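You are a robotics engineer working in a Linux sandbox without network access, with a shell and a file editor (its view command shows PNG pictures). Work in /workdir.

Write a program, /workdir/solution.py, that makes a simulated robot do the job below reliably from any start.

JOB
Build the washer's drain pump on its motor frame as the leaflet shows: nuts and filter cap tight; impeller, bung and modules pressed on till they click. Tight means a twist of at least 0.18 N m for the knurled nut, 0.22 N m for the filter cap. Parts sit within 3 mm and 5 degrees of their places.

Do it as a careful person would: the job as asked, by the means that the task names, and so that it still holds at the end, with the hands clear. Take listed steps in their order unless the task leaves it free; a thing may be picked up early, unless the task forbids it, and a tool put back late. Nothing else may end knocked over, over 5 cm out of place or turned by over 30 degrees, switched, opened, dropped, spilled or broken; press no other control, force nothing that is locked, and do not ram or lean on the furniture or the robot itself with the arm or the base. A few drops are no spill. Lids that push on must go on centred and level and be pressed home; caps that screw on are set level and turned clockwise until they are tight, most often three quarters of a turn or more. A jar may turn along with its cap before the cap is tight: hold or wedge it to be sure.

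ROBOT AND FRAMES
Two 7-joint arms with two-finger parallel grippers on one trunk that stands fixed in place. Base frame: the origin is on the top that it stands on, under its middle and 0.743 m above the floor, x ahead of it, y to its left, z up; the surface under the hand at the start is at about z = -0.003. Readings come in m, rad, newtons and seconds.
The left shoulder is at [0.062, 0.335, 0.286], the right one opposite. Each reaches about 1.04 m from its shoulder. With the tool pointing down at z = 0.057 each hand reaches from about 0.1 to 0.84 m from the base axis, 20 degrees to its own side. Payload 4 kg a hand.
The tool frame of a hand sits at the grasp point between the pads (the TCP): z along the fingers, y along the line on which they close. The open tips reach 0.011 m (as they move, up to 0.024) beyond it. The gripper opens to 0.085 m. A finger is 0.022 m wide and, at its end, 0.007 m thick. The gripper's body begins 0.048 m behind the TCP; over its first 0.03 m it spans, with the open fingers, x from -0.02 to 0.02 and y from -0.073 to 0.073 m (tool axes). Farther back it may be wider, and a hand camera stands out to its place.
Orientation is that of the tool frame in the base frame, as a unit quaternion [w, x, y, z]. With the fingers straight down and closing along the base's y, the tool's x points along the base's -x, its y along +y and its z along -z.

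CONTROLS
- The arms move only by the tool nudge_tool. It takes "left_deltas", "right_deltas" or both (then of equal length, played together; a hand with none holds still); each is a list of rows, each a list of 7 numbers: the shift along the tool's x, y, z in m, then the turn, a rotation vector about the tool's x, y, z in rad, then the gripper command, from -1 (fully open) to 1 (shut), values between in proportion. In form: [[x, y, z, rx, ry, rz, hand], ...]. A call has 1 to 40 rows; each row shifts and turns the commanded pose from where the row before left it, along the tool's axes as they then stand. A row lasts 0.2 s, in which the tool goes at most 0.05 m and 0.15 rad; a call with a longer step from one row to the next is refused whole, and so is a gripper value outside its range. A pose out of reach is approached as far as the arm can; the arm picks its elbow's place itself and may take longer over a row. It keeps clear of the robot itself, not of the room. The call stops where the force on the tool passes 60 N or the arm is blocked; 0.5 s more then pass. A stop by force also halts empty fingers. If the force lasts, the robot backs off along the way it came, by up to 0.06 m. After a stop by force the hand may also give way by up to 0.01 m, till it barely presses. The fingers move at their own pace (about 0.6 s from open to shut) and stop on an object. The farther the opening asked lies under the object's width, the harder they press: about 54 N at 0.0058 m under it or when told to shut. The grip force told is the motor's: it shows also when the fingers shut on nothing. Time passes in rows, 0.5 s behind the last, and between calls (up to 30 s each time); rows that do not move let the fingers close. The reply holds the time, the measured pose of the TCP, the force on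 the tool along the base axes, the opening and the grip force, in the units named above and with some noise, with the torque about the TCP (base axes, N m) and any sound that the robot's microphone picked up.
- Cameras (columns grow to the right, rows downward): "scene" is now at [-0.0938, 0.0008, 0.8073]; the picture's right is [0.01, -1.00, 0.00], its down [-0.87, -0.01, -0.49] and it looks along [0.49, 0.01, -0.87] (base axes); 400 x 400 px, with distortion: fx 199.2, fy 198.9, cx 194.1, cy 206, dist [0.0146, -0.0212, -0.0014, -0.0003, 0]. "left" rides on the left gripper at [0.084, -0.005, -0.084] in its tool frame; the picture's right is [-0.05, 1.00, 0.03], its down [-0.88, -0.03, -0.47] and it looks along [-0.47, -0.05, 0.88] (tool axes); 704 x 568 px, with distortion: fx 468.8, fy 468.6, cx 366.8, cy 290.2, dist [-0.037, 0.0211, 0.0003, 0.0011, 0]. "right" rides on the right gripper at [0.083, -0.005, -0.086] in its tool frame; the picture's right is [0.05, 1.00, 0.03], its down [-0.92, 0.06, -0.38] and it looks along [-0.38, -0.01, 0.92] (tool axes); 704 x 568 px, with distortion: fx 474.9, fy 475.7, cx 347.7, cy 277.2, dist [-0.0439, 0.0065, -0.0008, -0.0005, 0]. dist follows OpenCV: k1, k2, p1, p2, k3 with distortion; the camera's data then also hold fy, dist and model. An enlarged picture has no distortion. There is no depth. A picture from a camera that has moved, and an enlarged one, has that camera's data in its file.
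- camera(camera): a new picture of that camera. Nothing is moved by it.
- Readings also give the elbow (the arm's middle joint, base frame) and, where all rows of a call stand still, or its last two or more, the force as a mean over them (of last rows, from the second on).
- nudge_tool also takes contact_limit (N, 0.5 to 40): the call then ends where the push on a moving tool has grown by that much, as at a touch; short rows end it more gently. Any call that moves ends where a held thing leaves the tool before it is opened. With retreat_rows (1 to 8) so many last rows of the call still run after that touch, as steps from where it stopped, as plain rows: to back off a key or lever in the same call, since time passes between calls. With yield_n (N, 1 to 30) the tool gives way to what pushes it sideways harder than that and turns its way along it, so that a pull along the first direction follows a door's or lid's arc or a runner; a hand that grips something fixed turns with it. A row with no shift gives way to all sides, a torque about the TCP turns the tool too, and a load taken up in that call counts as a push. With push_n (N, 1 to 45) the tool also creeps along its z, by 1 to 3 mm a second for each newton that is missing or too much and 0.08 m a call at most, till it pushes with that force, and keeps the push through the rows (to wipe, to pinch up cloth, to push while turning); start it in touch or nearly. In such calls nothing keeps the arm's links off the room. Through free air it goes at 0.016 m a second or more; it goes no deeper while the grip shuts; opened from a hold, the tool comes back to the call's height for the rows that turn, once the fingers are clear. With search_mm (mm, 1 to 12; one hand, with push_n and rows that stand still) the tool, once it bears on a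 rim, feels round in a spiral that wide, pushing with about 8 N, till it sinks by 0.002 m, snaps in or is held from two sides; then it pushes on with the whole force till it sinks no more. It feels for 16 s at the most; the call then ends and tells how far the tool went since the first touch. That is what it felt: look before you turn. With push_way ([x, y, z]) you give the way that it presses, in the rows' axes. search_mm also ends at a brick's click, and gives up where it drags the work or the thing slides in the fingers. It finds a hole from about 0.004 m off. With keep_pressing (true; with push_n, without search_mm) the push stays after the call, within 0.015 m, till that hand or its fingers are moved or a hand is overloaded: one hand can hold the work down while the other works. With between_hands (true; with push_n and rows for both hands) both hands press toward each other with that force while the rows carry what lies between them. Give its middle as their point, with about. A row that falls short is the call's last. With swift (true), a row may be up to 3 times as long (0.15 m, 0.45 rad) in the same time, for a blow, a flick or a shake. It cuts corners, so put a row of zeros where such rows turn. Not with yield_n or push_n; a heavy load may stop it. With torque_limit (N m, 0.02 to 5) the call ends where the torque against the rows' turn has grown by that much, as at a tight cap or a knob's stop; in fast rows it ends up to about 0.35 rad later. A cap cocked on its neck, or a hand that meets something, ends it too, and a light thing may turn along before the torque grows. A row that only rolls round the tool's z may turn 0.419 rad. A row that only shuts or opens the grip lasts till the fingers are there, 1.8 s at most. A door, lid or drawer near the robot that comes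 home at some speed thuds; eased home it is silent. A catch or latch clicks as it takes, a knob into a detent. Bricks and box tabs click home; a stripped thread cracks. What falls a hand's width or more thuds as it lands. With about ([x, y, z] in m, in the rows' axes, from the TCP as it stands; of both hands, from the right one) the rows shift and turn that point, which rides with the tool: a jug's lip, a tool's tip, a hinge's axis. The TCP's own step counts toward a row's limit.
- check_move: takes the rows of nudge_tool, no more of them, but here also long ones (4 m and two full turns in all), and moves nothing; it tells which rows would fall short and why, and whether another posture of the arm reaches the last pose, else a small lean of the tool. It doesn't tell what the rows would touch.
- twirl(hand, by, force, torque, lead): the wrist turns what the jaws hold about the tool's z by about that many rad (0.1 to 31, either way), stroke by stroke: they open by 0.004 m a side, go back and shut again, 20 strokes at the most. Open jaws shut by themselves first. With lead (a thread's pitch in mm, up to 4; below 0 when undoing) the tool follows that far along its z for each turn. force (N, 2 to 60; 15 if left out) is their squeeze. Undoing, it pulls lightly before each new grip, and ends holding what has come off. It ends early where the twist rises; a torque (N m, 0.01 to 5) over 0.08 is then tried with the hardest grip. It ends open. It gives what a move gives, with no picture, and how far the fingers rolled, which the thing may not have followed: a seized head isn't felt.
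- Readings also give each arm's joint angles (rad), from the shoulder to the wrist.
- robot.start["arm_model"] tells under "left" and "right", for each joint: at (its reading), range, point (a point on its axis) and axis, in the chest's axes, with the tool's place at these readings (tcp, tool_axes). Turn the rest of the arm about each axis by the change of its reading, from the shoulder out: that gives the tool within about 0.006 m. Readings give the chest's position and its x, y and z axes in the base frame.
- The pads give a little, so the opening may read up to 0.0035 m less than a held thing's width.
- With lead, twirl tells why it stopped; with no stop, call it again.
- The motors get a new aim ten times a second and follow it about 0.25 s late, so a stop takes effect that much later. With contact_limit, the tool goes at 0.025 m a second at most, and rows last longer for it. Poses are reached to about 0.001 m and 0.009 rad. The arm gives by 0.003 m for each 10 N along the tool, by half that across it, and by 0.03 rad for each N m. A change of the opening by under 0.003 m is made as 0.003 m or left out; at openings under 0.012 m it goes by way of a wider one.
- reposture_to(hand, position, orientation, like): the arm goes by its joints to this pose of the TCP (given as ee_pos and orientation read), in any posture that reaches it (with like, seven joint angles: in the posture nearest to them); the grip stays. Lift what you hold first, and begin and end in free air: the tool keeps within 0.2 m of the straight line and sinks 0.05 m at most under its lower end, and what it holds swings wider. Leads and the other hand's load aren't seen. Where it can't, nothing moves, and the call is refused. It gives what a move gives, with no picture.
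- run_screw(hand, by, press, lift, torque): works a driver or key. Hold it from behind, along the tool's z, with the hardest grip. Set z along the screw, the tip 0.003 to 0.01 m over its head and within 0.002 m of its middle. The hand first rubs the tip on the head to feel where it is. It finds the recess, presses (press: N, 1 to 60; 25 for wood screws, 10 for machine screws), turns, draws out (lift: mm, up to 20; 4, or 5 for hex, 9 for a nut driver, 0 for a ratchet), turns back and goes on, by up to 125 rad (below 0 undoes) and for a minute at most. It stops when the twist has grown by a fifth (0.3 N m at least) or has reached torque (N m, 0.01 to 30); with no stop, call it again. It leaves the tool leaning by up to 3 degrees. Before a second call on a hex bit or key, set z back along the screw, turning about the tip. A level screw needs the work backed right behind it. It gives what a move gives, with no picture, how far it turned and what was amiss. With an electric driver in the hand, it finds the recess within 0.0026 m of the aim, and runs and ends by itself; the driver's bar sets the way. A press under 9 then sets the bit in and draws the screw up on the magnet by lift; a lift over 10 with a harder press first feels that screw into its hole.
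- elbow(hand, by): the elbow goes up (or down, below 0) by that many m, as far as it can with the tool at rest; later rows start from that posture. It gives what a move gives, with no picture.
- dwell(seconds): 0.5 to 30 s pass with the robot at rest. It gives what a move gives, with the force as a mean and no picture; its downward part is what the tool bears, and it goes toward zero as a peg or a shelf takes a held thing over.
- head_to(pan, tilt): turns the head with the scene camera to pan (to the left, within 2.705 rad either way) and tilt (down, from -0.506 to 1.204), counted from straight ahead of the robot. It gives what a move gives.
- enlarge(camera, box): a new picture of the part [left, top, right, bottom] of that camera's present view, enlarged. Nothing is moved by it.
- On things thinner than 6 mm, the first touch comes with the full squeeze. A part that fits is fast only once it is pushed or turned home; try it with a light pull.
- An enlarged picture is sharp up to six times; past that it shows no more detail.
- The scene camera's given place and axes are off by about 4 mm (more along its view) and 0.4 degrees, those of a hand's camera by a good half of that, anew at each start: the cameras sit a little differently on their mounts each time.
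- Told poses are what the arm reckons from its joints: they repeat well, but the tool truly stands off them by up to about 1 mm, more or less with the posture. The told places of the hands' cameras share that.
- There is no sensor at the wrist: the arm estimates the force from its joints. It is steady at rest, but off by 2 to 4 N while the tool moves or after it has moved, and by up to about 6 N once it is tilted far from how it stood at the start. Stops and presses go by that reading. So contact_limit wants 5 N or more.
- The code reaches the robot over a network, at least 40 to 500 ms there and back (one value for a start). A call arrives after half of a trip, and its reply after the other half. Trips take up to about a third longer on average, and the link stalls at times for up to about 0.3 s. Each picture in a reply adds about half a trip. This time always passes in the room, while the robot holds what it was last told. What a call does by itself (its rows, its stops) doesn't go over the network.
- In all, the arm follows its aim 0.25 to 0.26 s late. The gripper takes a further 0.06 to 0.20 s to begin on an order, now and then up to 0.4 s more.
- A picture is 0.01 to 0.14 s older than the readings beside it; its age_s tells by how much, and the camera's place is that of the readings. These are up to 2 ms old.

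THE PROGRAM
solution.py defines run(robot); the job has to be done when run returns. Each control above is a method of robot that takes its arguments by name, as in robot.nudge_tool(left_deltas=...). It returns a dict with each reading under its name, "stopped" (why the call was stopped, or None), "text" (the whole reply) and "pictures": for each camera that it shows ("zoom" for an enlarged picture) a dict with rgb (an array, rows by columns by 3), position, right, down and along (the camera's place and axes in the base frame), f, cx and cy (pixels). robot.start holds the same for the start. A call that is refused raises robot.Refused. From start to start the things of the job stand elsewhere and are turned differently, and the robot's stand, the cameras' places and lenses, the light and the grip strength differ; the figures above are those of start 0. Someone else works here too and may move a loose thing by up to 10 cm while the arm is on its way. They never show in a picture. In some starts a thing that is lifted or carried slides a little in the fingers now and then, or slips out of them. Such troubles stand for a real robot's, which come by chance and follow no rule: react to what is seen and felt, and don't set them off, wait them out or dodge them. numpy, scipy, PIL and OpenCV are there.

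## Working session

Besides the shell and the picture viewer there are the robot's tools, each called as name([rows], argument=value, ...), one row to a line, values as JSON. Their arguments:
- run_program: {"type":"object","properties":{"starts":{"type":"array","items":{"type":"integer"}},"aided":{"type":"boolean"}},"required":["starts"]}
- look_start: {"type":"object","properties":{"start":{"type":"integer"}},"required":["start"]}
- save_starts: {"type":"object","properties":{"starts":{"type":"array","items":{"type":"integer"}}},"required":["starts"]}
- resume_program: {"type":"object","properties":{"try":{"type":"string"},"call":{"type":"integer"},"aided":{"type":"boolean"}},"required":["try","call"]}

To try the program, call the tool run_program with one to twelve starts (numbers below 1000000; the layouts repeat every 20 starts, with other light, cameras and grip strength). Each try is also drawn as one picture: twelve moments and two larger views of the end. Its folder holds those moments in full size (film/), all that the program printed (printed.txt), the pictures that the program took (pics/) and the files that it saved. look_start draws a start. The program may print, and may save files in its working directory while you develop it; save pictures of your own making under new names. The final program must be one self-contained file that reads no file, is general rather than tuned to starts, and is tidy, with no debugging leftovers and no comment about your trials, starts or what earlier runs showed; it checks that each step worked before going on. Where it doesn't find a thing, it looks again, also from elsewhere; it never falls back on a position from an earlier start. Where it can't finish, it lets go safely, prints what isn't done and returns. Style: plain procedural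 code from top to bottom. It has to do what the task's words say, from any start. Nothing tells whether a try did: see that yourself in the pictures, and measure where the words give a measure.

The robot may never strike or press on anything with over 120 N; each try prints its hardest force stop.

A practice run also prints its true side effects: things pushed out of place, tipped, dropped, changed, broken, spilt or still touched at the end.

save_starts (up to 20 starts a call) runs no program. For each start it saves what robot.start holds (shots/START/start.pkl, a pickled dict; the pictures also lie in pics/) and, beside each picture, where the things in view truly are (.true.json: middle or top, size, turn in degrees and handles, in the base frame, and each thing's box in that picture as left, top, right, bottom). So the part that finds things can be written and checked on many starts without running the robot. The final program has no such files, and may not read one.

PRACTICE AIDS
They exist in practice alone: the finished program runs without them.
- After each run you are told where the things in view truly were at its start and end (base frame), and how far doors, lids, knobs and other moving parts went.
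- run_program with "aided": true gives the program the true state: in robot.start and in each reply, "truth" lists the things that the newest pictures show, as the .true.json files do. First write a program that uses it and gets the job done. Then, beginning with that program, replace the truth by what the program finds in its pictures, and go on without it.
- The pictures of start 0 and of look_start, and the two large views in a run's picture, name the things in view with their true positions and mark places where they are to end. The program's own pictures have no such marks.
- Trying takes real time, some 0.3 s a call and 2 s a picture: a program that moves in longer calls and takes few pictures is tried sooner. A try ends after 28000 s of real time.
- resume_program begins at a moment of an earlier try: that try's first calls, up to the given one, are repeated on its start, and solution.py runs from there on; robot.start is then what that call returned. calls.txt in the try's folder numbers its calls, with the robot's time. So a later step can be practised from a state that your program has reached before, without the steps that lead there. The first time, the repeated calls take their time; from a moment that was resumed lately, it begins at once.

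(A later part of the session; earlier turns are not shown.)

View /workdir/tmp/sc0.png

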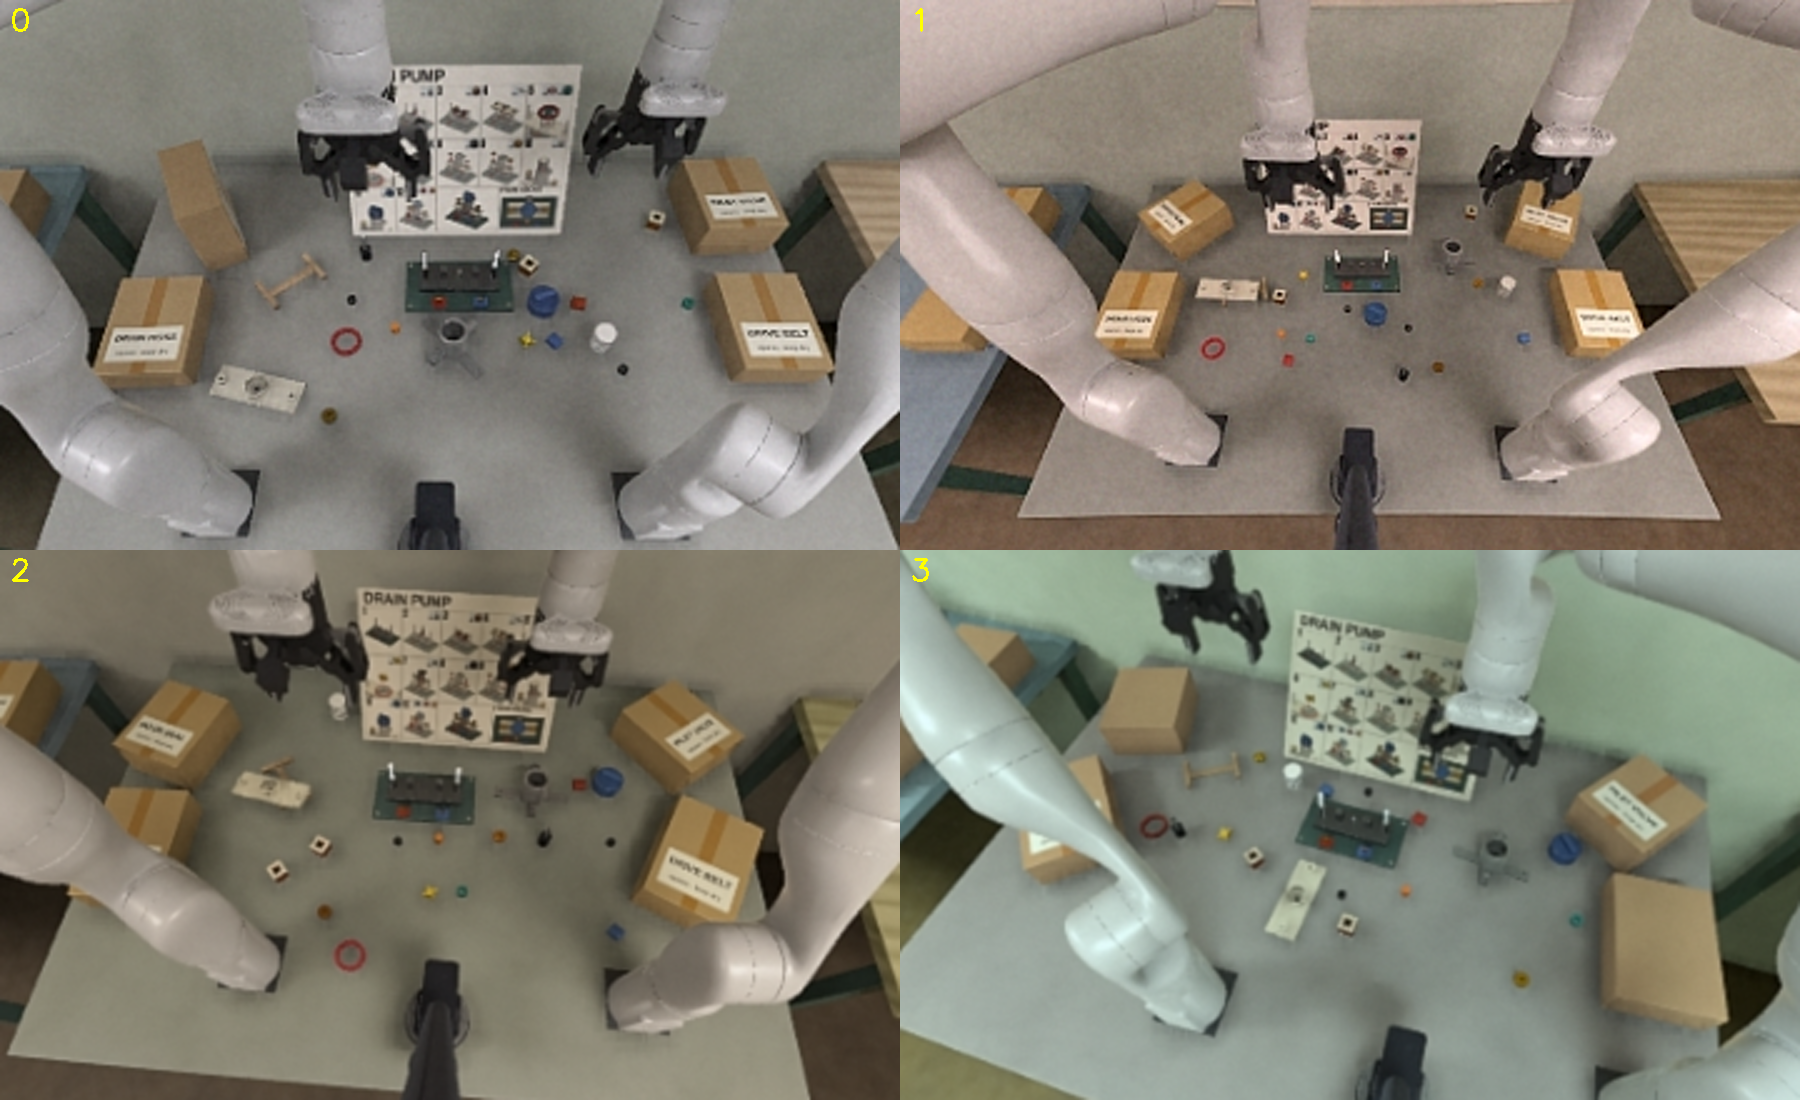

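View /workdir/tmp/sc1.png

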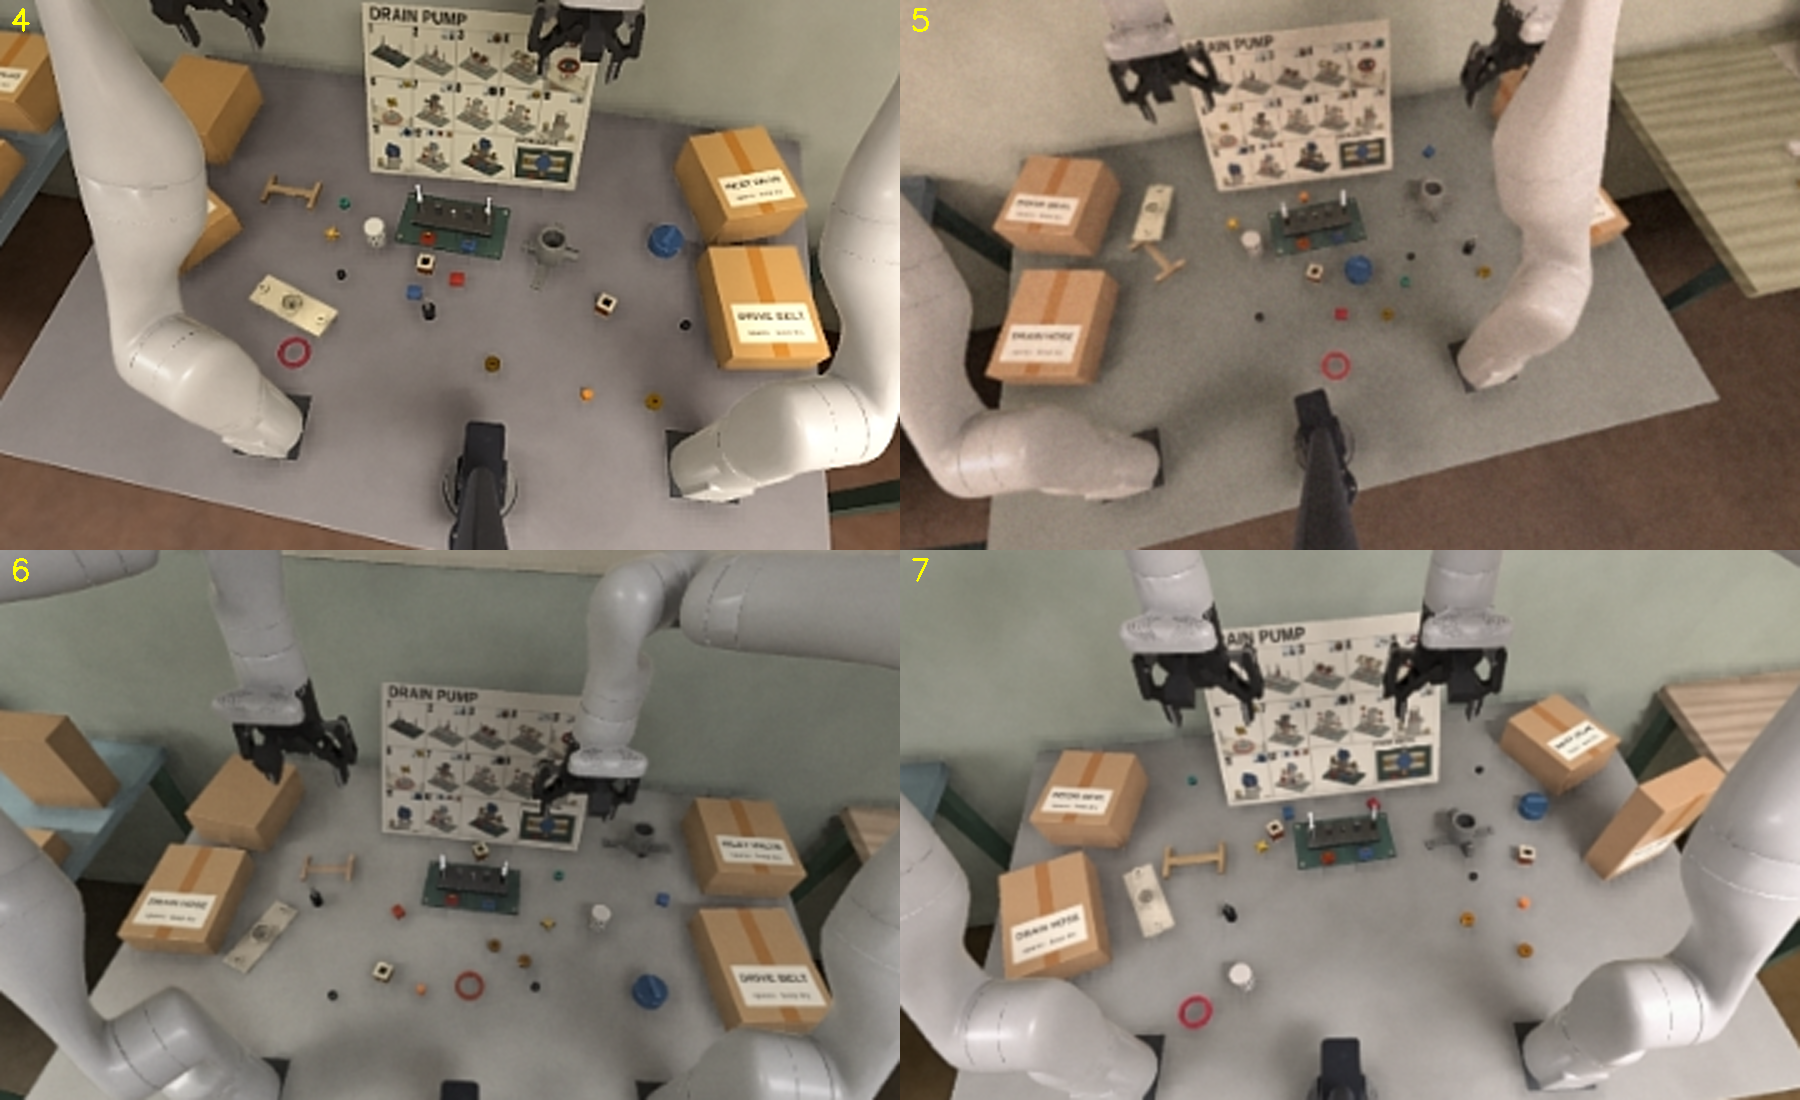

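View /workdir/tmp/sc2.png

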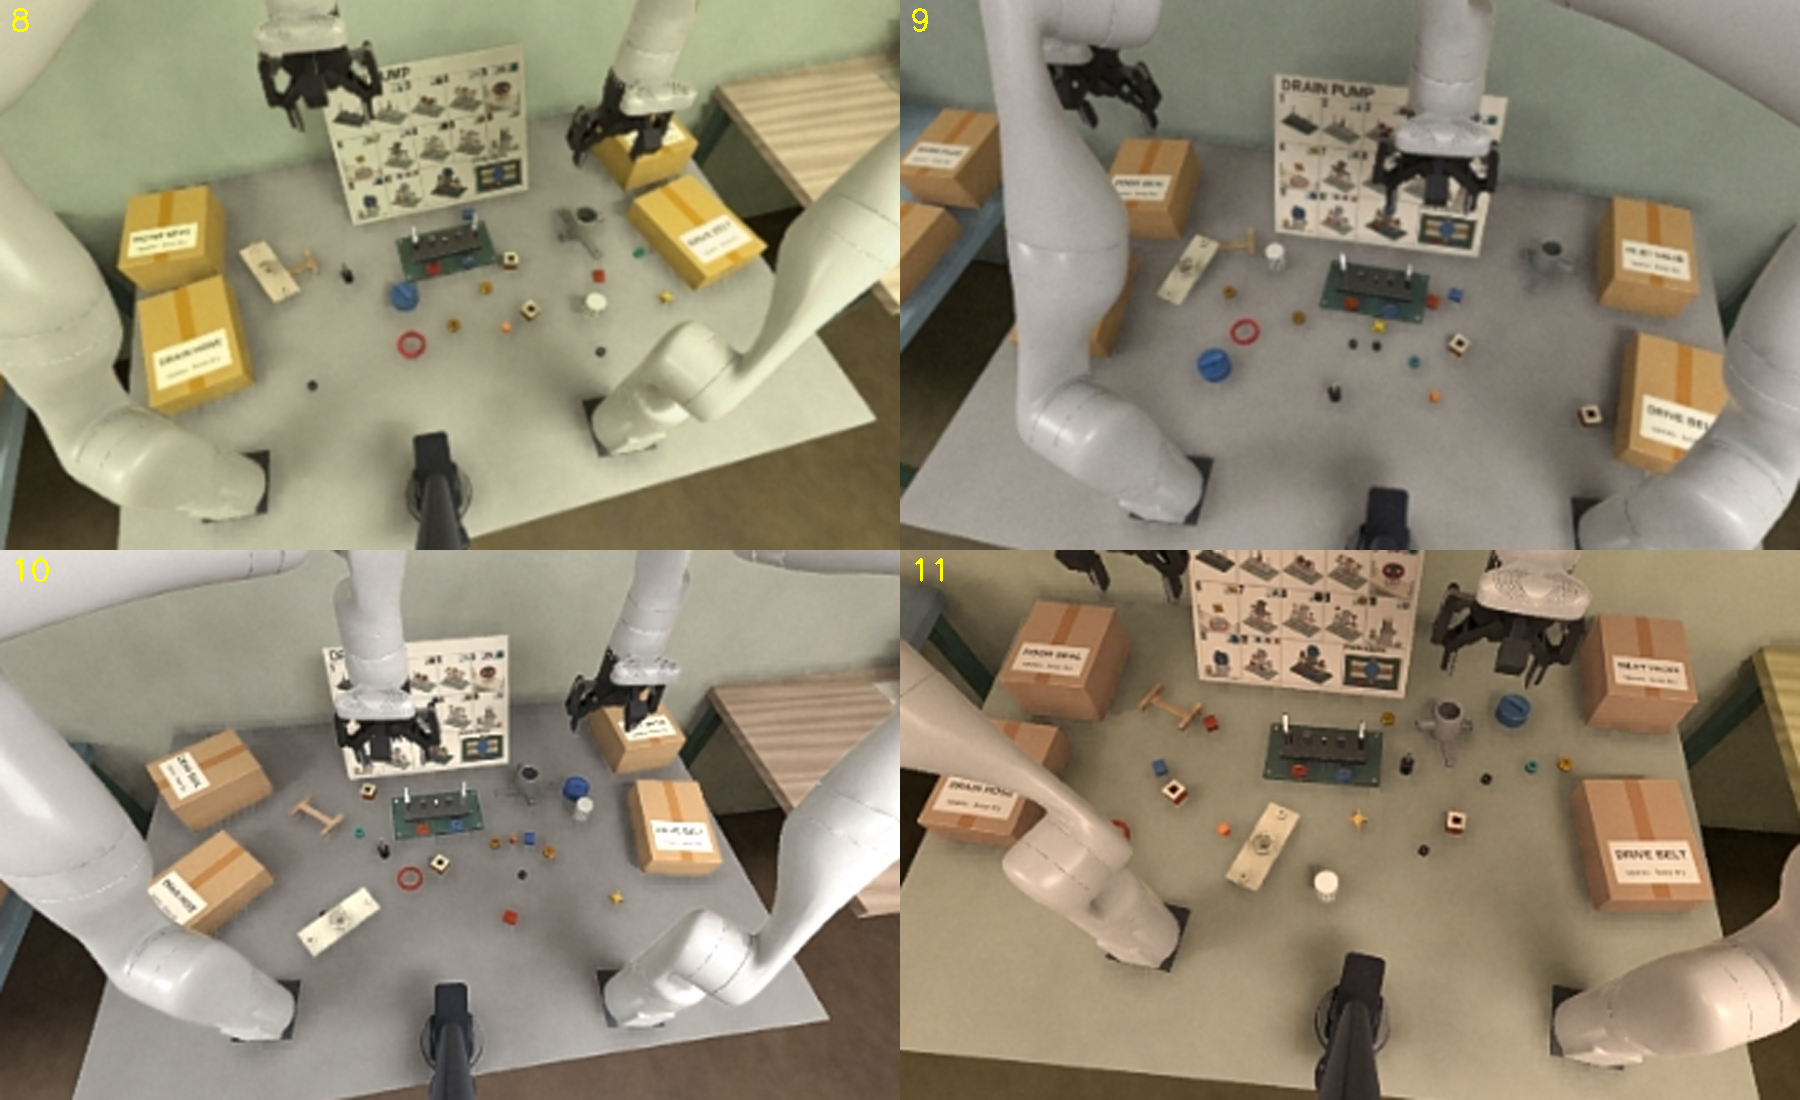

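```bash
cd /workdir; python3 -c "
import json,os,collections
T=collections.defaultdict(list)
for s in range(20):
    f=f'shots/{s}/pics/000_scene.true.json'
    if not os.path.exists(f): print('none',s); continue
    for t in json.load(open(f))['things']:
        T[t['name']].append((s,t))
import numpy as np
for n,l in T.items():
    c=np.array([t['centre'] for s,t in l])
    print(n,len(l),'x',c[:,0].min(),c[:,0].max(),'y',c[:,1].min(),c[:,1].max())
    print('   tilt',collections.Counter(t.get('tilt') for s,t in l), 'size',collections.Counter(tuple(t.get('size',[])) for s,t in l))
    print('   keys',set(k for s,t in l for k in t))
for s,t in T['bearing plate']: print(s,t)
"
```

```text
none 4
magnet rotor 19 x 0.215 0.583 y -0.404 0.534
   tilt Counter({0: 19}) size Counter({(0.023, 0.023, 0.063): 5, (0.022, 0.022, 0.062): 4, (0.022, 0.022, 0.06): 3, (0.021, 0.021, 0.06): 3, (0.021, 0.021, 0.059): 2, (0.022, 0.022, 0.061): 2})
   keys {'box', 'centre', 'name', 'yaw', 'size', 'tilt', 'foot_top_z'}
copper coil 37 x 0.106 0.717 y -0.453 0.5
   tilt Counter({0: 37}) size Counter({(0.025, 0.025, 0.026): 16, (0.026, 0.026, 0.027): 13, (0.027, 0.027, 0.028): 6, (0.027, 0.027, 0.027): 2})
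   keys {'box', 'centre', 'name', 'yaw', 'size', 'tilt', 'foot_top_z'}
bearing plate 19 x 0.228 0.591 y -0.046 0.507
   tilt Counter({0: 11, 5: 2, 6: 2, 10: 2, 7: 1, 4: 1}) size Counter({(0.155, 0.057, 0.021): 3, (0.147, 0.054, 0.02): 3, (0.156, 0.057, 0.021): 2, (0.149, 0.055, 0.02): 2, (0.153, 0.056, 0.02): 2, (0.148, 0.054, 0.02): 1, (0.147, 0.054, 0.019): 1, (0.152, 0.056, 0.02): 1, (0.154, 0.057, 0.021): 1, (0.151, 0.056, 0.02): 1, (0.151, 0.055, 0.02): 1, (0.146, 0.054, 0.019): 1})
   keys {'box', 'centre', 'name', 'yaw', 'size', 'tilt', 'foot_top_z'}
shaft seal 18 x 0.227 0.654 y -0.496 0.31
   tilt Counter({0: 18}) size Counter({(0.022, 0.022, 0.011): 5, (0.021, 0.021, 0.01): 5, (0.021, 0.021, 0.011): 5, (0.02, 0.02, 0.01): 3})
   keys {'box', 'centre', 'name', 'yaw', 'size', 'tilt', 'foot_top_z'}
housing gasket 19 x 0.091 0.54 y -0.06 0.547
   tilt Counter({None: 19}) size Counter({(): 19})
   keys {'top_z', 'box', 'centre', 'name', 'corners'}
pump housing 19 x 0.342 0.616 y -0.388 -0.029
   tilt Counter({0: 19}) size Counter({(0.147, 0.101, 0.058): 3, (0.145, 0.1, 0.058): 3, (0.154, 0.106, 0.061): 2, (0.151, 0.104, 0.06): 2, (0.153, 0.106, 0.061): 2, (0.149, 0.103, 0.059): 2, (0.153, 0.105, 0.061): 1, (0.15, 0.103, 0.06): 1, (0.152, 0.105, 0.061): 1, (0.146, 0.1, 0.058): 1, (0.144, 0.099, 0.057): 1})
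   keys {'box', 'centre', 'name', 'yaw', 'size', 'tilt', 'foot_top_z'}
rubber buffer 32 x 0.243 0.663 y -0.348 0.551
   tilt Counter({0: 32}) size Counter({(0.017, 0.017, 0.008): 15, (0.018, 0.018, 0.009): 11, (0.017, 0.017, 0.009): 6})
   keys {'centre', 'name', 'yaw', 'size', 'tilt', 'foot_top_z'}
lint filter 19 x 0.189 0.645 y -0.373 0.337
   tilt Counter({0: 19}) size Counter({(0.035, 0.035, 0.042): 8, (0.037, 0.037, 0.044): 6, (0.036, 0.036, 0.043): 4, (0.036, 0.036, 0.044): 1})
   keys {'box', 'centre', 'name', 'yaw', 'size', 'tilt', 'foot_top_z'}
impeller 18 x 0.224 0.549 y -0.51 0.447
   tilt Counter({0: 18}) size Counter({(0.029, 0.029, 0.013): 8, (0.03, 0.03, 0.014): 5, (0.03, 0.03, 0.013): 3, (0.031, 0.031, 0.014): 2})
   keys {'box', 'centre', 'name', 'yaw', 'size', 'tilt', 'foot_top_z'}
knurled nut 38 x 0.166 0.581 y -0.415 0.409
   tilt Counter({0: 38}) size Counter({(0.024, 0.024, 0.014): 14, (0.025, 0.025, 0.014): 10, (0.026, 0.026, 0.015): 8, (0.025, 0.025, 0.015): 6})
   keys {'box', 'centre', 'name', 'yaw', 'size', 'tilt', 'foot_top_z'}
filter cap 19 x 0.262 0.619 y -0.473 0.367
   tilt Counter({0: 19}) size Counter({(0.058, 0.058, 0.041): 6, (0.055, 0.055, 0.039): 6, (0.056, 0.056, 0.04): 4, (0.057, 0.057, 0.041): 2, (0.057, 0.057, 0.04): 1})
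   keys {'box', 'centre', 'name', 'yaw', 'size', 'tilt', 'foot_top_z'}
drain bung 16 x 0.243 0.626 y -0.473 0.542
   tilt Counter({0: 16}) size Counter({(0.015, 0.015, 0.017): 11, (0.016, 0.016, 0.018): 5})
   keys {'centre', 'name', 'yaw', 'size', 'tilt', 'foot_top_z'}
cut-out module 18 x 0.193 0.651 y -0.393 0.357
   tilt Counter({90: 18}) size Counter({(0.022, 0.015, 0.026): 4, (0.021, 0.014, 0.024): 4, (0.021, 0.014, 0.025): 4, (0.02, 0.014, 0.024): 3, (0.021, 0.015, 0.025): 2, (0.022, 0.015, 0.025): 1})
   keys {'box', 'centre', 'name', 'yaw', 'size', 'tilt', 'foot_top_z'}
capacitor module 9 x 0.291 0.585 y -0.42 0.415
   tilt Counter({90: 9}) size Counter({(0.021, 0.014, 0.025): 4, (0.022, 0.015, 0.026): 2, (0.021, 0.014, 0.024): 1, (0.02, 0.014, 0.024): 1, (0.021, 0.015, 0.025): 1})
   keys {'box', 'centre', 'name', 'yaw', 'size', 'tilt', 'foot_top_z'}
leaflet 2 x 0.682 0.703 y -0.129 -0.089
   tilt Counter({0: 2}) size Counter({(0.406, 0.186, 0.257): 1, (0.413, 0.19, 0.261): 1})
   keys {'box', 'centre', 'name', 'yaw', 'size', 'tilt', 'foot_top_z'}
ribbed rest 1 x 0.48 0.48 y 0.239 0.239
   tilt Counter({0: 1}) size Counter({(0.114, 0.07, 0.012): 1})
   keys {'box', 'centre', 'name', 'yaw', 'size', 'tilt', 'foot_top_z'}
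drive belt pack 1 x 0.434 0.434 y -0.612 -0.612
   tilt Counter({0: 1}) size Counter({(0.158, 0.225, 0.059): 1})
   keys {'box', 'centre', 'name', 'yaw', 'size', 'tilt', 'foot_top_z'}
0 {'name': 'bearing plate', 'centre': [0.255, 0.31, 0.008], 'size': [0.156, 0.057, 0.021], 'yaw': -103.0, 'tilt': 0, 'foot_top_z': [-0.003, 0.018], 'box': [104, 216, 143, 236]}
1 {'name': 'bearing plate', 'centre': [0.426, 0.344, 0.014], 'size': [0.148, 0.054, 0.02], 'yaw': -88.0, 'tilt': 5, 'foot_top_z': [-0.003, 0.03], 'box': [138, 181, 164, 190]}
2 {'name': 'bearing plate', 'centre': [0.418, 0.385, 0.015], 'size': [0.155, 0.057, 0.021], 'yaw': 79.0, 'tilt': 6, 'foot_top_z': [-0.003, 0.033], 'box': [113, 159, 144, 173]}
3 {'name': 'bearing plate', 'centre': [0.266, 0.232, 0.005], 'size': [0.147, 0.054, 0.019], 'yaw': 174.0, 'tilt': 0, 'foot_top_z': [-0.004, 0.015], 'box': [166, 194, 191, 226]}
5 {'name': 'bearing plate', 'centre': [0.591, 0.231, 0.011], 'size': [0.152, 0.056, 0.02], 'yaw': -17.0, 'tilt': 6, 'foot_top_z': [-0.007, 0.029], 'box': [113, 144, 129, 166]}
6 {'name': 'bearing plate', 'centre': [0.336, 0.395, 0.007], 'size': [0.149, 0.055, 0.02], 'yaw': -25.0, 'tilt': 0, 'foot_top_z': [-0.003, 0.017], 'box': [109, 210, 139, 240]}
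7 {'name': 'bearing plate', 'centre': [0.362, 0.352, 0.005], 'size': [0.147, 0.054, 0.02], 'yaw': 26.0, 'tilt': 0, 'foot_top_z': [-0.005, 0.015], 'box': [109, 195, 130, 226]}
8 {'name': 'bearing plate', 'centre': [0.485, 0.287, 0.014], 'size': [0.153, 0.056, 0.02], 'yaw': 29.0, 'tilt': 10, 'foot_top_z': [-0.003, 0.03], 'box': [116, 167, 140, 191]}
9 {'name': 'bearing plate', 'centre': [0.471, 0.427, 0.009], 'size': [0.147, 0.054, 0.02], 'yaw': -18.0, 'tilt': 7, 'foot_top_z': [-0.009, 0.028], 'box': [123, 164, 148, 193]}
10 {'name': 'bearing plate', 'centre': [0.228, 0.22, 0.012], 'size': [0.155, 0.057, 0.021], 'yaw': 129.0, 'tilt': 10, 'foot_top_z': [-0.003, 0.027], 'box': [139, 205, 172, 233]}
11 {'name': 'bearing plate', 'centre': [0.245, 0.198, 0.008], 'size': [0.154, 0.057, 0.021], 'yaw': 166.0, 'tilt': 0, 'foot_top_z': [-0.002, 0.018], 'box': [150, 171, 180, 207]}
12 {'name': 'bearing plate', 'centre': [0.325, 0.392, 0.008], 'size': [0.156, 0.057, 0.021], 'yaw': 89.0, 'tilt': 0, 'foot_top_z': [-0.003, 0.018], 'box': [100, 228, 138, 242]}
13 {'name': 'bearing plate', 'centre': [0.327, 0.507, 0.003], 'size': [0.151, 0.056, 0.02], 'yaw': -71.0, 'tilt': 0, 'foot_top_z': [-0.007, 0.013], 'box': [104, 224, 136, 238]}
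14 {'name': 'bearing plate', 'centre': [0.42, 0.216, 0.011], 'size': [0.151, 0.055, 0.02], 'yaw': 89.0, 'tilt': 5, 'foot_top_z': [-0.006, 0.027], 'box': [176, 197, 201, 208]}
15 {'name': 'bearing plate', 'centre': [0.329, -0.046, 0.014], 'size': [0.155, 0.057, 0.021], 'yaw': 51.0, 'tilt': 4, 'foot_top_z': [-0.001, 0.029], 'box': [174, 198, 206, 221]}
16 {'name': 'bearing plate', 'centre': [0.584, 0.428, 0.003], 'size': [0.153, 0.056, 0.02], 'yaw': 120.0, 'tilt': 0, 'foot_top_z': [-0.007, 0.013], 'box': [170, 171, 192, 180]}
17 {'name': 'bearing plate', 'centre': [0.368, 0.275, 0.006], 'size': [0.147, 0.054, 0.02], 'yaw': 165.0, 'tilt': 0, 'foot_top_z': [-0.004, 0.016], 'box': [164, 212, 188, 237]}
18 {'name': 'bearing plate', 'centre': [0.304, 0.266, 0.005], 'size': [0.146, 0.054, 0.019], 'yaw': -5.0, 'tilt': 0, 'foot_top_z': [-0.005, 0.015], 'box': [146, 197, 165, 224]}
19 {'name': 'bearing plate', 'centre': [0.334, 0.196, 0.003], 'size': [0.149, 0.055, 0.02], 'yaw': 75.0, 'tilt': 0, 'foot_top_z': [-0.006, 0.013], 'box': [143, 202, 175, 220]}
```

View /workdir/tmp/sc3.png

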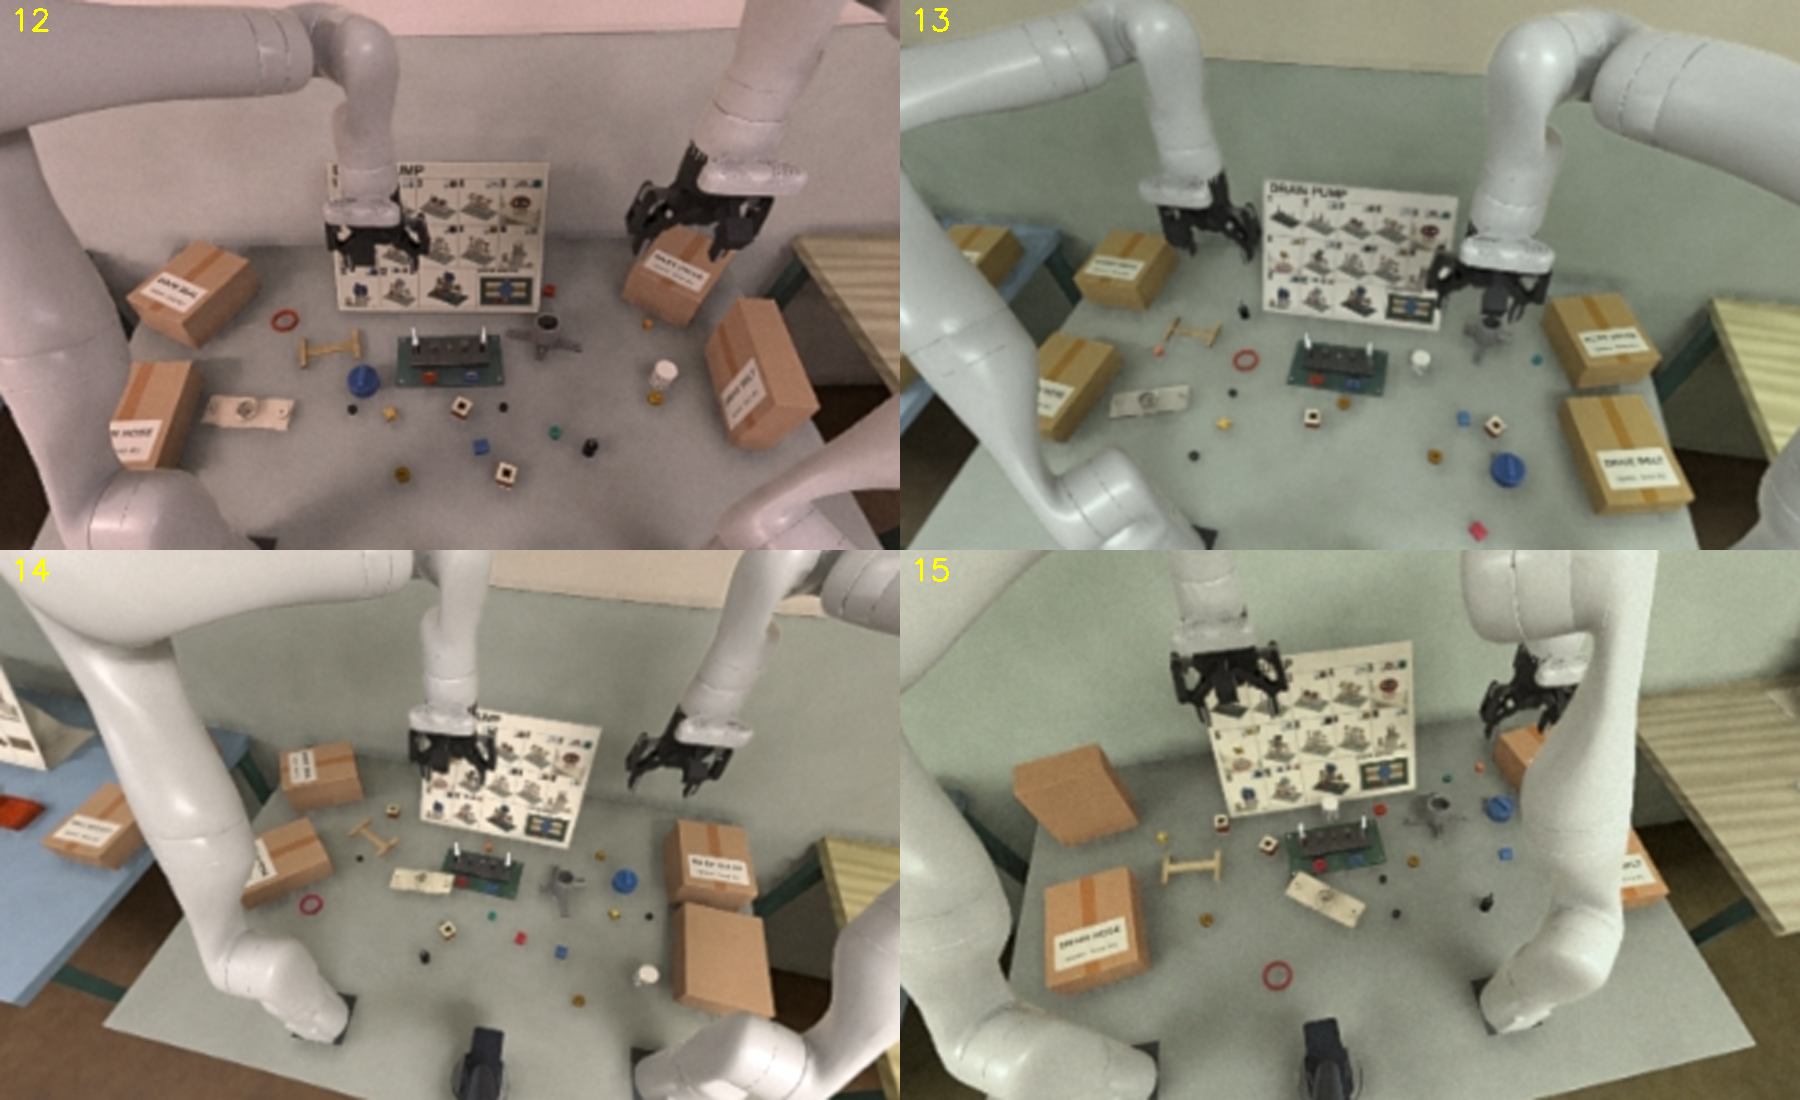

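View /workdir/tmp/sc4.png

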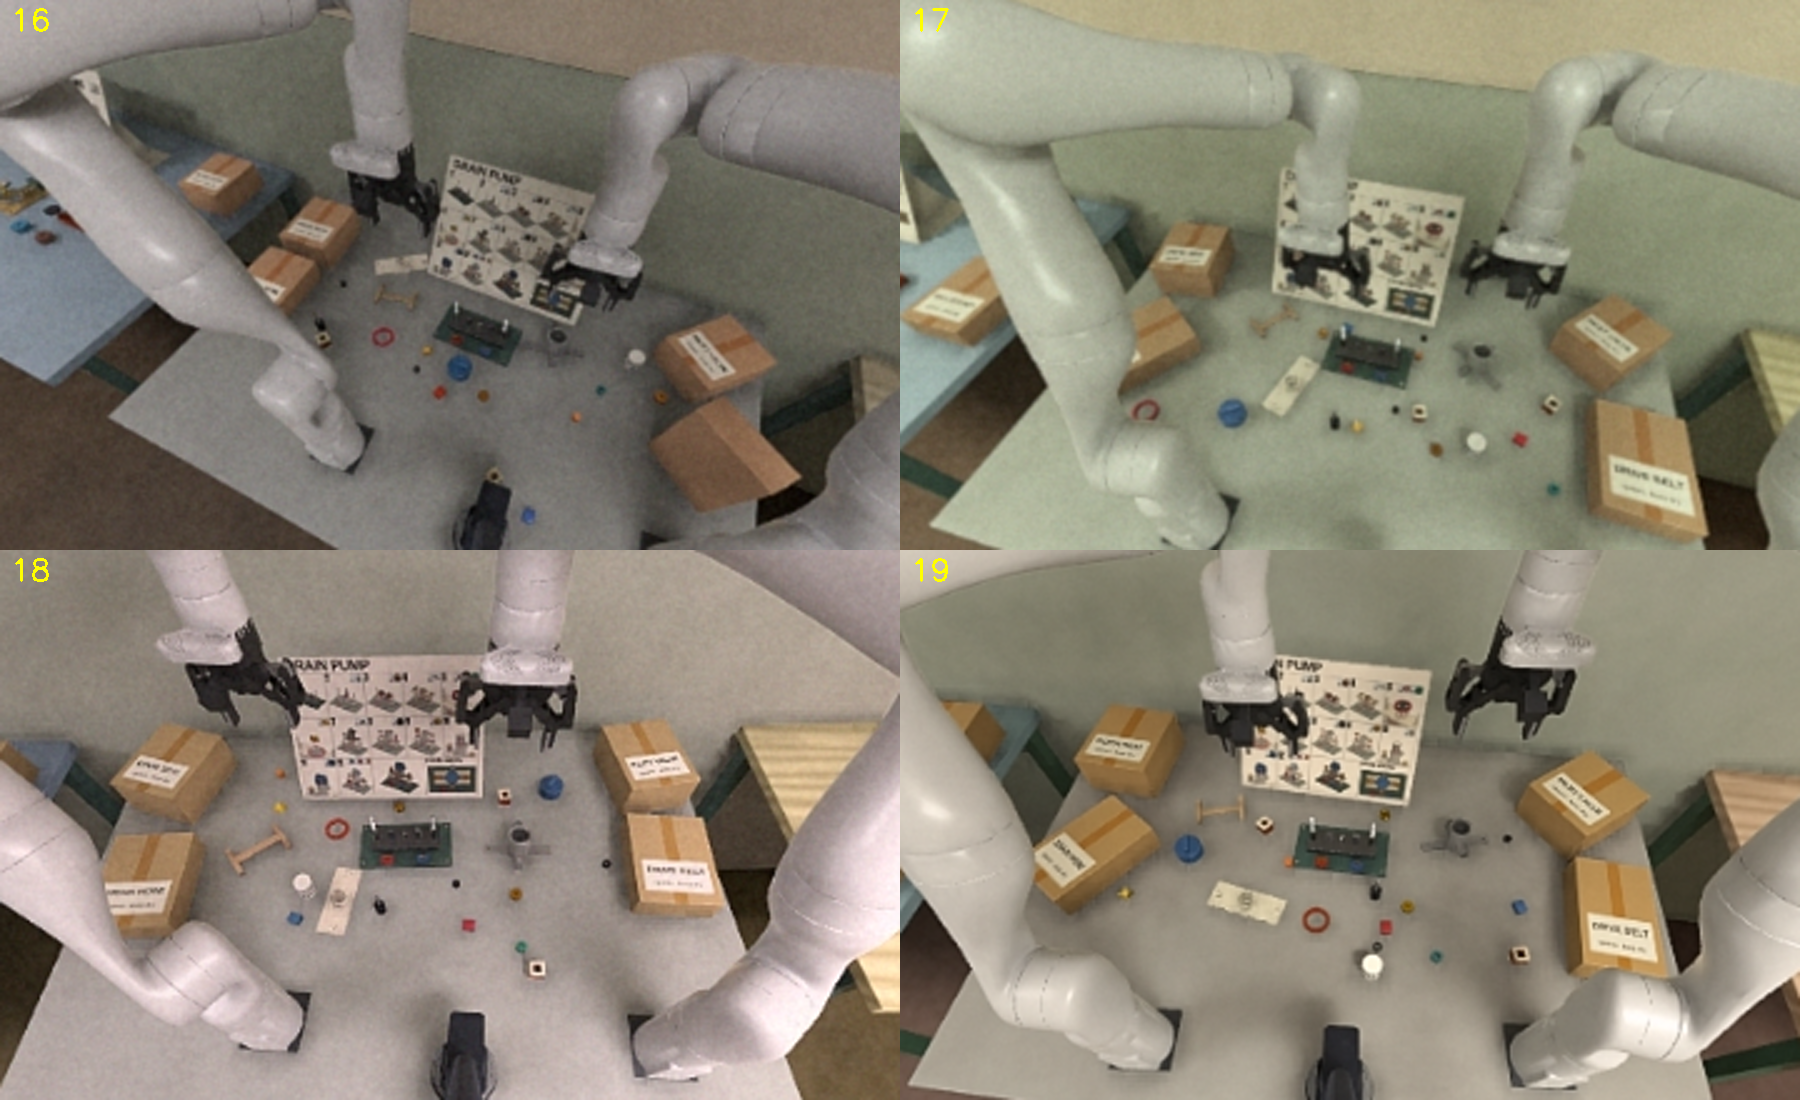

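```bash
cd /workdir; python3 -c "
import pickle, numpy as np
from scipy.spatial.transform import Rotation as R
np.set_printoptions(precision=3,suppress=True,linewidth=200)
for s in range(20):
    d=pickle.load(open(f'shots/{s}/start.pkl','rb'))
    p=d['pictures']
    print(s,np.array(d['left_ee_pos']),np.array(d['right_ee_pos']),'scene',p['scene']['position'],p['scene']['f'],p['scene']['rgb'].shape,d['head pan, tilt'])
    for h in ['left','right']:
        q=d[h+'_orientation']; M=R.from_quat([*q[1:],q[0]]).as_matrix()
        print('     ',h,M.T@(p[h]['position']-d[h+'_ee_pos']),M.T@p[h]['along'],p[h]['f'],p[h]['rgb'].shape, np.array(d[h+'_joint angles']))
"
```

```text
0 [0.368 0.08  0.354] [ 0.471 -0.271  0.298] scene [-0.094  0.001  0.807] 199.2 (400, 400, 3) [0.012, 1.063]
      left [ 0.084 -0.005 -0.084] [-0.47  -0.048  0.881] 468.8 (568, 704, 3) [ 0.459  0.215 -0.283  1.471  0.059  1.463  2.4  ]
      right [ 0.083 -0.004 -0.086] [-0.38  -0.013  0.925] 474.9 (568, 704, 3) [-0.642  0.557 -1.274  1.548  0.534  1.435  2.48 ]
1 [0.36  0.108 0.372] [ 0.388 -0.248  0.365] scene [-0.091  0.003  0.81 ] 151.0 (400, 400, 3) [0.044, 1.019]
      left [ 0.079  0.003 -0.081] [-0.381  0.     0.924] 430.9 (568, 704, 3) [ 0.298  0.164 -0.405  1.484  0.065  1.506  2.44 ]
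      right [ 0.079  0.001 -0.082] [-0.421  0.045  0.906] 468.9 (568, 704, 3) [ 2.196 -0.52   1.339  1.637  0.504  1.628  2.285]
2 [0.324 0.19  0.378] [ 0.445 -0.114  0.281] scene [-0.1    0.006  0.802] 184.8 (400, 400, 3) [0.103, 1.143]
      left [ 0.083  0.004 -0.087] [-0.397  0.048  0.917] 406.7 (568, 704, 3) [ 0.518 -0.037  0.035  1.67   0.     1.508  2.658]
      right [ 0.084  0.005 -0.084] [-0.494  0.033  0.869] 467.2 (568, 704, 3) [ 0.093  0.41  -0.614  1.508  0.243  1.3    2.407]
3 [0.468 0.368 0.339] [ 0.376 -0.009  0.294] scene [-0.092  0.017  0.811] 204.0 (400, 400, 3) [0.243, 1.011]
      left [ 0.074 -0.003 -0.079] [-0.394 -0.02   0.919] 473.3 (568, 704, 3) [ 2.147 -0.742  1.428  1.513  0.744  1.707  2.498]
      right [ 0.084 -0.001 -0.085] [-0.389 -0.049  0.92 ] 421.0 (568, 704, 3) [ 0.787  0.353 -0.003  1.466  0.002  1.323  2.353]
4 [0.529 0.412 0.315] [ 0.537 -0.084  0.292] scene [-0.1    0.006  0.802] 208.8 (400, 400, 3) [0.096, 1.148]
      left [ 0.082  0.006 -0.082] [-0.45   0.039  0.892] 477.7 (568, 704, 3) [ 0.393  0.511  0.96   1.34  -0.408  1.496 -2.602]
      right [ 0.082  0.    -0.086] [-0.421  0.048  0.906] 426.2 (568, 704, 3) [ 0.225  0.611 -0.489  1.122  0.274  1.47   2.477]
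5 [0.538 0.079 0.285] [ 0.42  -0.427  0.288] scene [-0.103 -0.017  0.801] 171.3 (400, 400, 3) [-0.283, 1.161]
      left [ 0.081 -0.003 -0.084] [-0.412  0.005  0.911] 433.3 (568, 704, 3) [ 0.147  0.663 -0.686  1.124  0.403  1.482  2.384]
      right [ 0.078  0.001 -0.084] [-0.496  0.01   0.868] 447.9 (568, 704, 3) [ 0.75   0.419  1.442  1.751 -0.428  1.353 -2.367]
6 [0.398 0.231 0.364] [ 0.432 -0.159  0.281] scene [-0.085  0.004  0.817] 187.6 (400, 400, 3) [0.054, 0.929]
      left [ 0.078  0.002 -0.08 ] [-0.477 -0.037  0.878] 393.5 (568, 704, 3) [-0.747  0.482 -1.592  1.55   0.482  1.599  2.307]
      right [ 0.076 -0.002 -0.081] [-0.358 -0.042  0.933] 500.7 (568, 704, 3) [-0.072  0.344 -0.688  1.611  0.225  1.267  2.489]
7 [0.433 0.156 0.362] [ 0.437 -0.142  0.357] scene [-0.091 -0.002  0.81 ] 194.4 (400, 400, 3) [-0.035, 1.023]
      left [ 0.074  0.005 -0.081] [-0.416 -0.037  0.908] 431.3 (568, 704, 3) [ 0.012  0.286 -0.586  1.395  0.161  1.51   2.552]
      right [ 0.075  0.002 -0.083] [-0.468  0.031  0.883] 478.5 (568, 704, 3) [ 0.073  0.305 -0.545  1.382  0.157  1.497  2.532]
8 [0.454 0.069 0.383] [ 0.423 -0.342  0.281] scene [-0.096 -0.01   0.806] 183.0 (400, 400, 3) [-0.157, 1.08]
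      left [ 0.074 -0.005 -0.081] [-0.48  -0.016  0.877] 414.8 (568, 704, 3) [ 0.593  0.384  0.021  1.133 -0.009  1.623  2.567]
      right [ 0.078 -0.001 -0.083] [-0.466 -0.022  0.884] 442.9 (568, 704, 3) [-0.986  0.712 -1.66   1.74   0.71   1.499  2.381]
9 [0.516 0.451 0.312] [ 0.376 -0.019  0.336] scene [-0.09   0.007  0.81 ] 207.3 (400, 400, 3) [0.101, 1.011]
      left [ 0.084 -0.003 -0.082] [-0.451 -0.035  0.892] 476.9 (568, 704, 3) [ 0.382  0.55   1.114  1.37  -0.489  1.515 -2.447]
      right [ 0.075  0.002 -0.081] [-0.358 -0.     0.934] 395.1 (568, 704, 3) [ 0.787  0.316  0.017  1.382 -0.005  1.443  2.372]
10 [0.367 0.081 0.324] [ 0.467 -0.278  0.289] scene [-0.092 -0.002  0.809] 167.3 (400, 400, 3) [-0.023, 1.038]
      left [ 0.081  0.001 -0.08 ] [-0.405 -0.068  0.912] 396.4 (568, 704, 3) [ 0.421  0.23  -0.33   1.555  0.075  1.368  2.384]
      right [ 0.078  0.004 -0.082] [-0.44  -0.023  0.898] 404.6 (568, 704, 3) [-0.675  0.576 -1.307  1.581  0.562  1.419  2.461]
11 [0.407 0.36  0.342] [ 0.368 -0.075  0.335] scene [-0.101  0.013  0.802] 214.2 (400, 400, 3) [0.208, 1.148]
      left [ 0.082  0.001 -0.082] [-0.43  -0.016  0.903] 484.2 (568, 704, 3) [ 1.965 -0.67   1.285  1.677  0.642  1.66   2.456]
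      right [ 0.082 -0.001 -0.083] [-0.382 -0.03   0.924] 482.4 (568, 704, 3) [ 0.496  0.229 -0.248  1.513  0.056  1.407  2.396]
12 [0.44  0.133 0.282] [ 0.38  -0.259  0.387] scene [-0.083  0.004  0.819] 197.9 (400, 400, 3) [0.052, 0.894]
      left [ 0.08   0.005 -0.085] [-0.389  0.002  0.921] 469.2 (568, 704, 3) [-0.003  0.393 -0.691  1.55   0.257  1.292  2.419]
      right [ 0.076  0.002 -0.08 ] [-0.379 -0.026  0.925] 444.6 (568, 704, 3) [ 2.135 -0.51   1.278  1.597  0.489  1.689  2.309]
13 [0.436 0.325 0.325] [ 0.369 -0.071  0.344] scene [-0.084  0.014  0.82 ] 188.7 (400, 400, 3) [0.183, 0.885]
      left [ 0.08   0.003 -0.082] [-0.363  0.059  0.93 ] 460.0 (568, 704, 3) [-0.918  0.653 -1.637  1.595  0.653  1.59   2.421]
      right [ 0.082 -0.002 -0.081] [-0.439 -0.068  0.896] 499.4 (568, 704, 3) [ 0.525  0.23  -0.218  1.482  0.051  1.435  2.398]
14 [0.441 0.131 0.325] [ 0.492 -0.23   0.315] scene [-0.093  0.012  0.809] 154.7 (400, 400, 3) [0.178, 1.04]
      left [ 0.08   0.001 -0.08 ] [-0.498  0.065  0.865] 401.9 (568, 704, 3) [ 0.012  0.363 -0.679  1.44   0.227  1.417  2.449]
      right [ 0.078  0.006 -0.083] [-0.377  0.017  0.926] 490.3 (568, 704, 3) [-0.326  0.45  -0.864  1.415  0.34   1.429  2.608]
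15 [0.459 0.039 0.372] [ 0.435 -0.401  0.289] scene [-0.093 -0.013  0.809] 177.7 (400, 400, 3) [-0.192, 1.04]
      left [ 0.075 -0.001 -0.081] [-0.457  0.06   0.887] 426.3 (568, 704, 3) [ 0.543  0.445 -0.148  1.084  0.061  1.614  2.468]
      right [ 0.074  0.005 -0.083] [-0.395 -0.016  0.919] 387.3 (568, 704, 3) [ 0.792  0.442  1.422  1.721 -0.445  1.372 -2.435]
16 [0.359 0.288 0.362] [ 0.374 -0.037  0.288] scene [-0.095  0.024  0.81 ] 150.8 (400, 400, 3) [0.353, 1.014]
      left [ 0.083  0.002 -0.084] [-0.49  -0.009  0.872] 386.8 (568, 704, 3) [ 1.726 -0.302  1.248  1.735  0.288  1.51   2.63 ]
      right [ 0.079  0.003 -0.08 ] [-0.394 -0.042  0.918] 436.5 (568, 704, 3) [ 0.67   0.312 -0.106  1.546  0.033  1.283  2.361]
17 [0.415 0.198 0.281] [ 0.451 -0.086  0.3  ] scene [-0.086  0.02   0.819] 173.4 (400, 400, 3) [0.26, 0.897]
      left [ 0.077 -0.004 -0.084] [-0.416  0.017  0.909] 445.3 (568, 704, 3) [-0.152  0.257 -0.637  1.703  0.161  1.232  2.62 ]
      right [ 0.083 -0.003 -0.081] [-0.44   0.046  0.897] 441.0 (568, 704, 3) [ 0.276  0.414 -0.431  1.4    0.175  1.368  2.435]
18 [0.431 0.331 0.34 ] [ 0.374 -0.037  0.371] scene [-0.093  0.005  0.808] 180.4 (400, 400, 3) [0.07, 1.045]
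      left [ 0.082 -0.003 -0.083] [-0.445 -0.025  0.895] 474.6 (568, 704, 3) [-0.949  0.607 -1.623  1.566  0.607  1.606  2.48 ]
      right [ 0.083  0.002 -0.086] [-0.366 -0.005  0.93 ] 477.8 (568, 704, 3) [0.749 0.278 0.002 1.325 0.    1.539 2.395]
19 [0.439 0.138 0.307] [ 0.418 -0.193  0.375] scene [-0.093  0.003  0.808] 183.0 (400, 400, 3) [0.042, 1.044]
      left [ 0.081  0.003 -0.082] [-0.38  -0.003  0.925] 413.9 (568, 704, 3) [ 0.061  0.342 -0.572  1.503  0.188  1.353  2.494]
      right [ 0.079 -0.004 -0.083] [-0.423 -0.014  0.906] 432.0 (568, 704, 3) [-0.194  0.229 -0.721  1.438  0.152  1.529  2.62 ]
```

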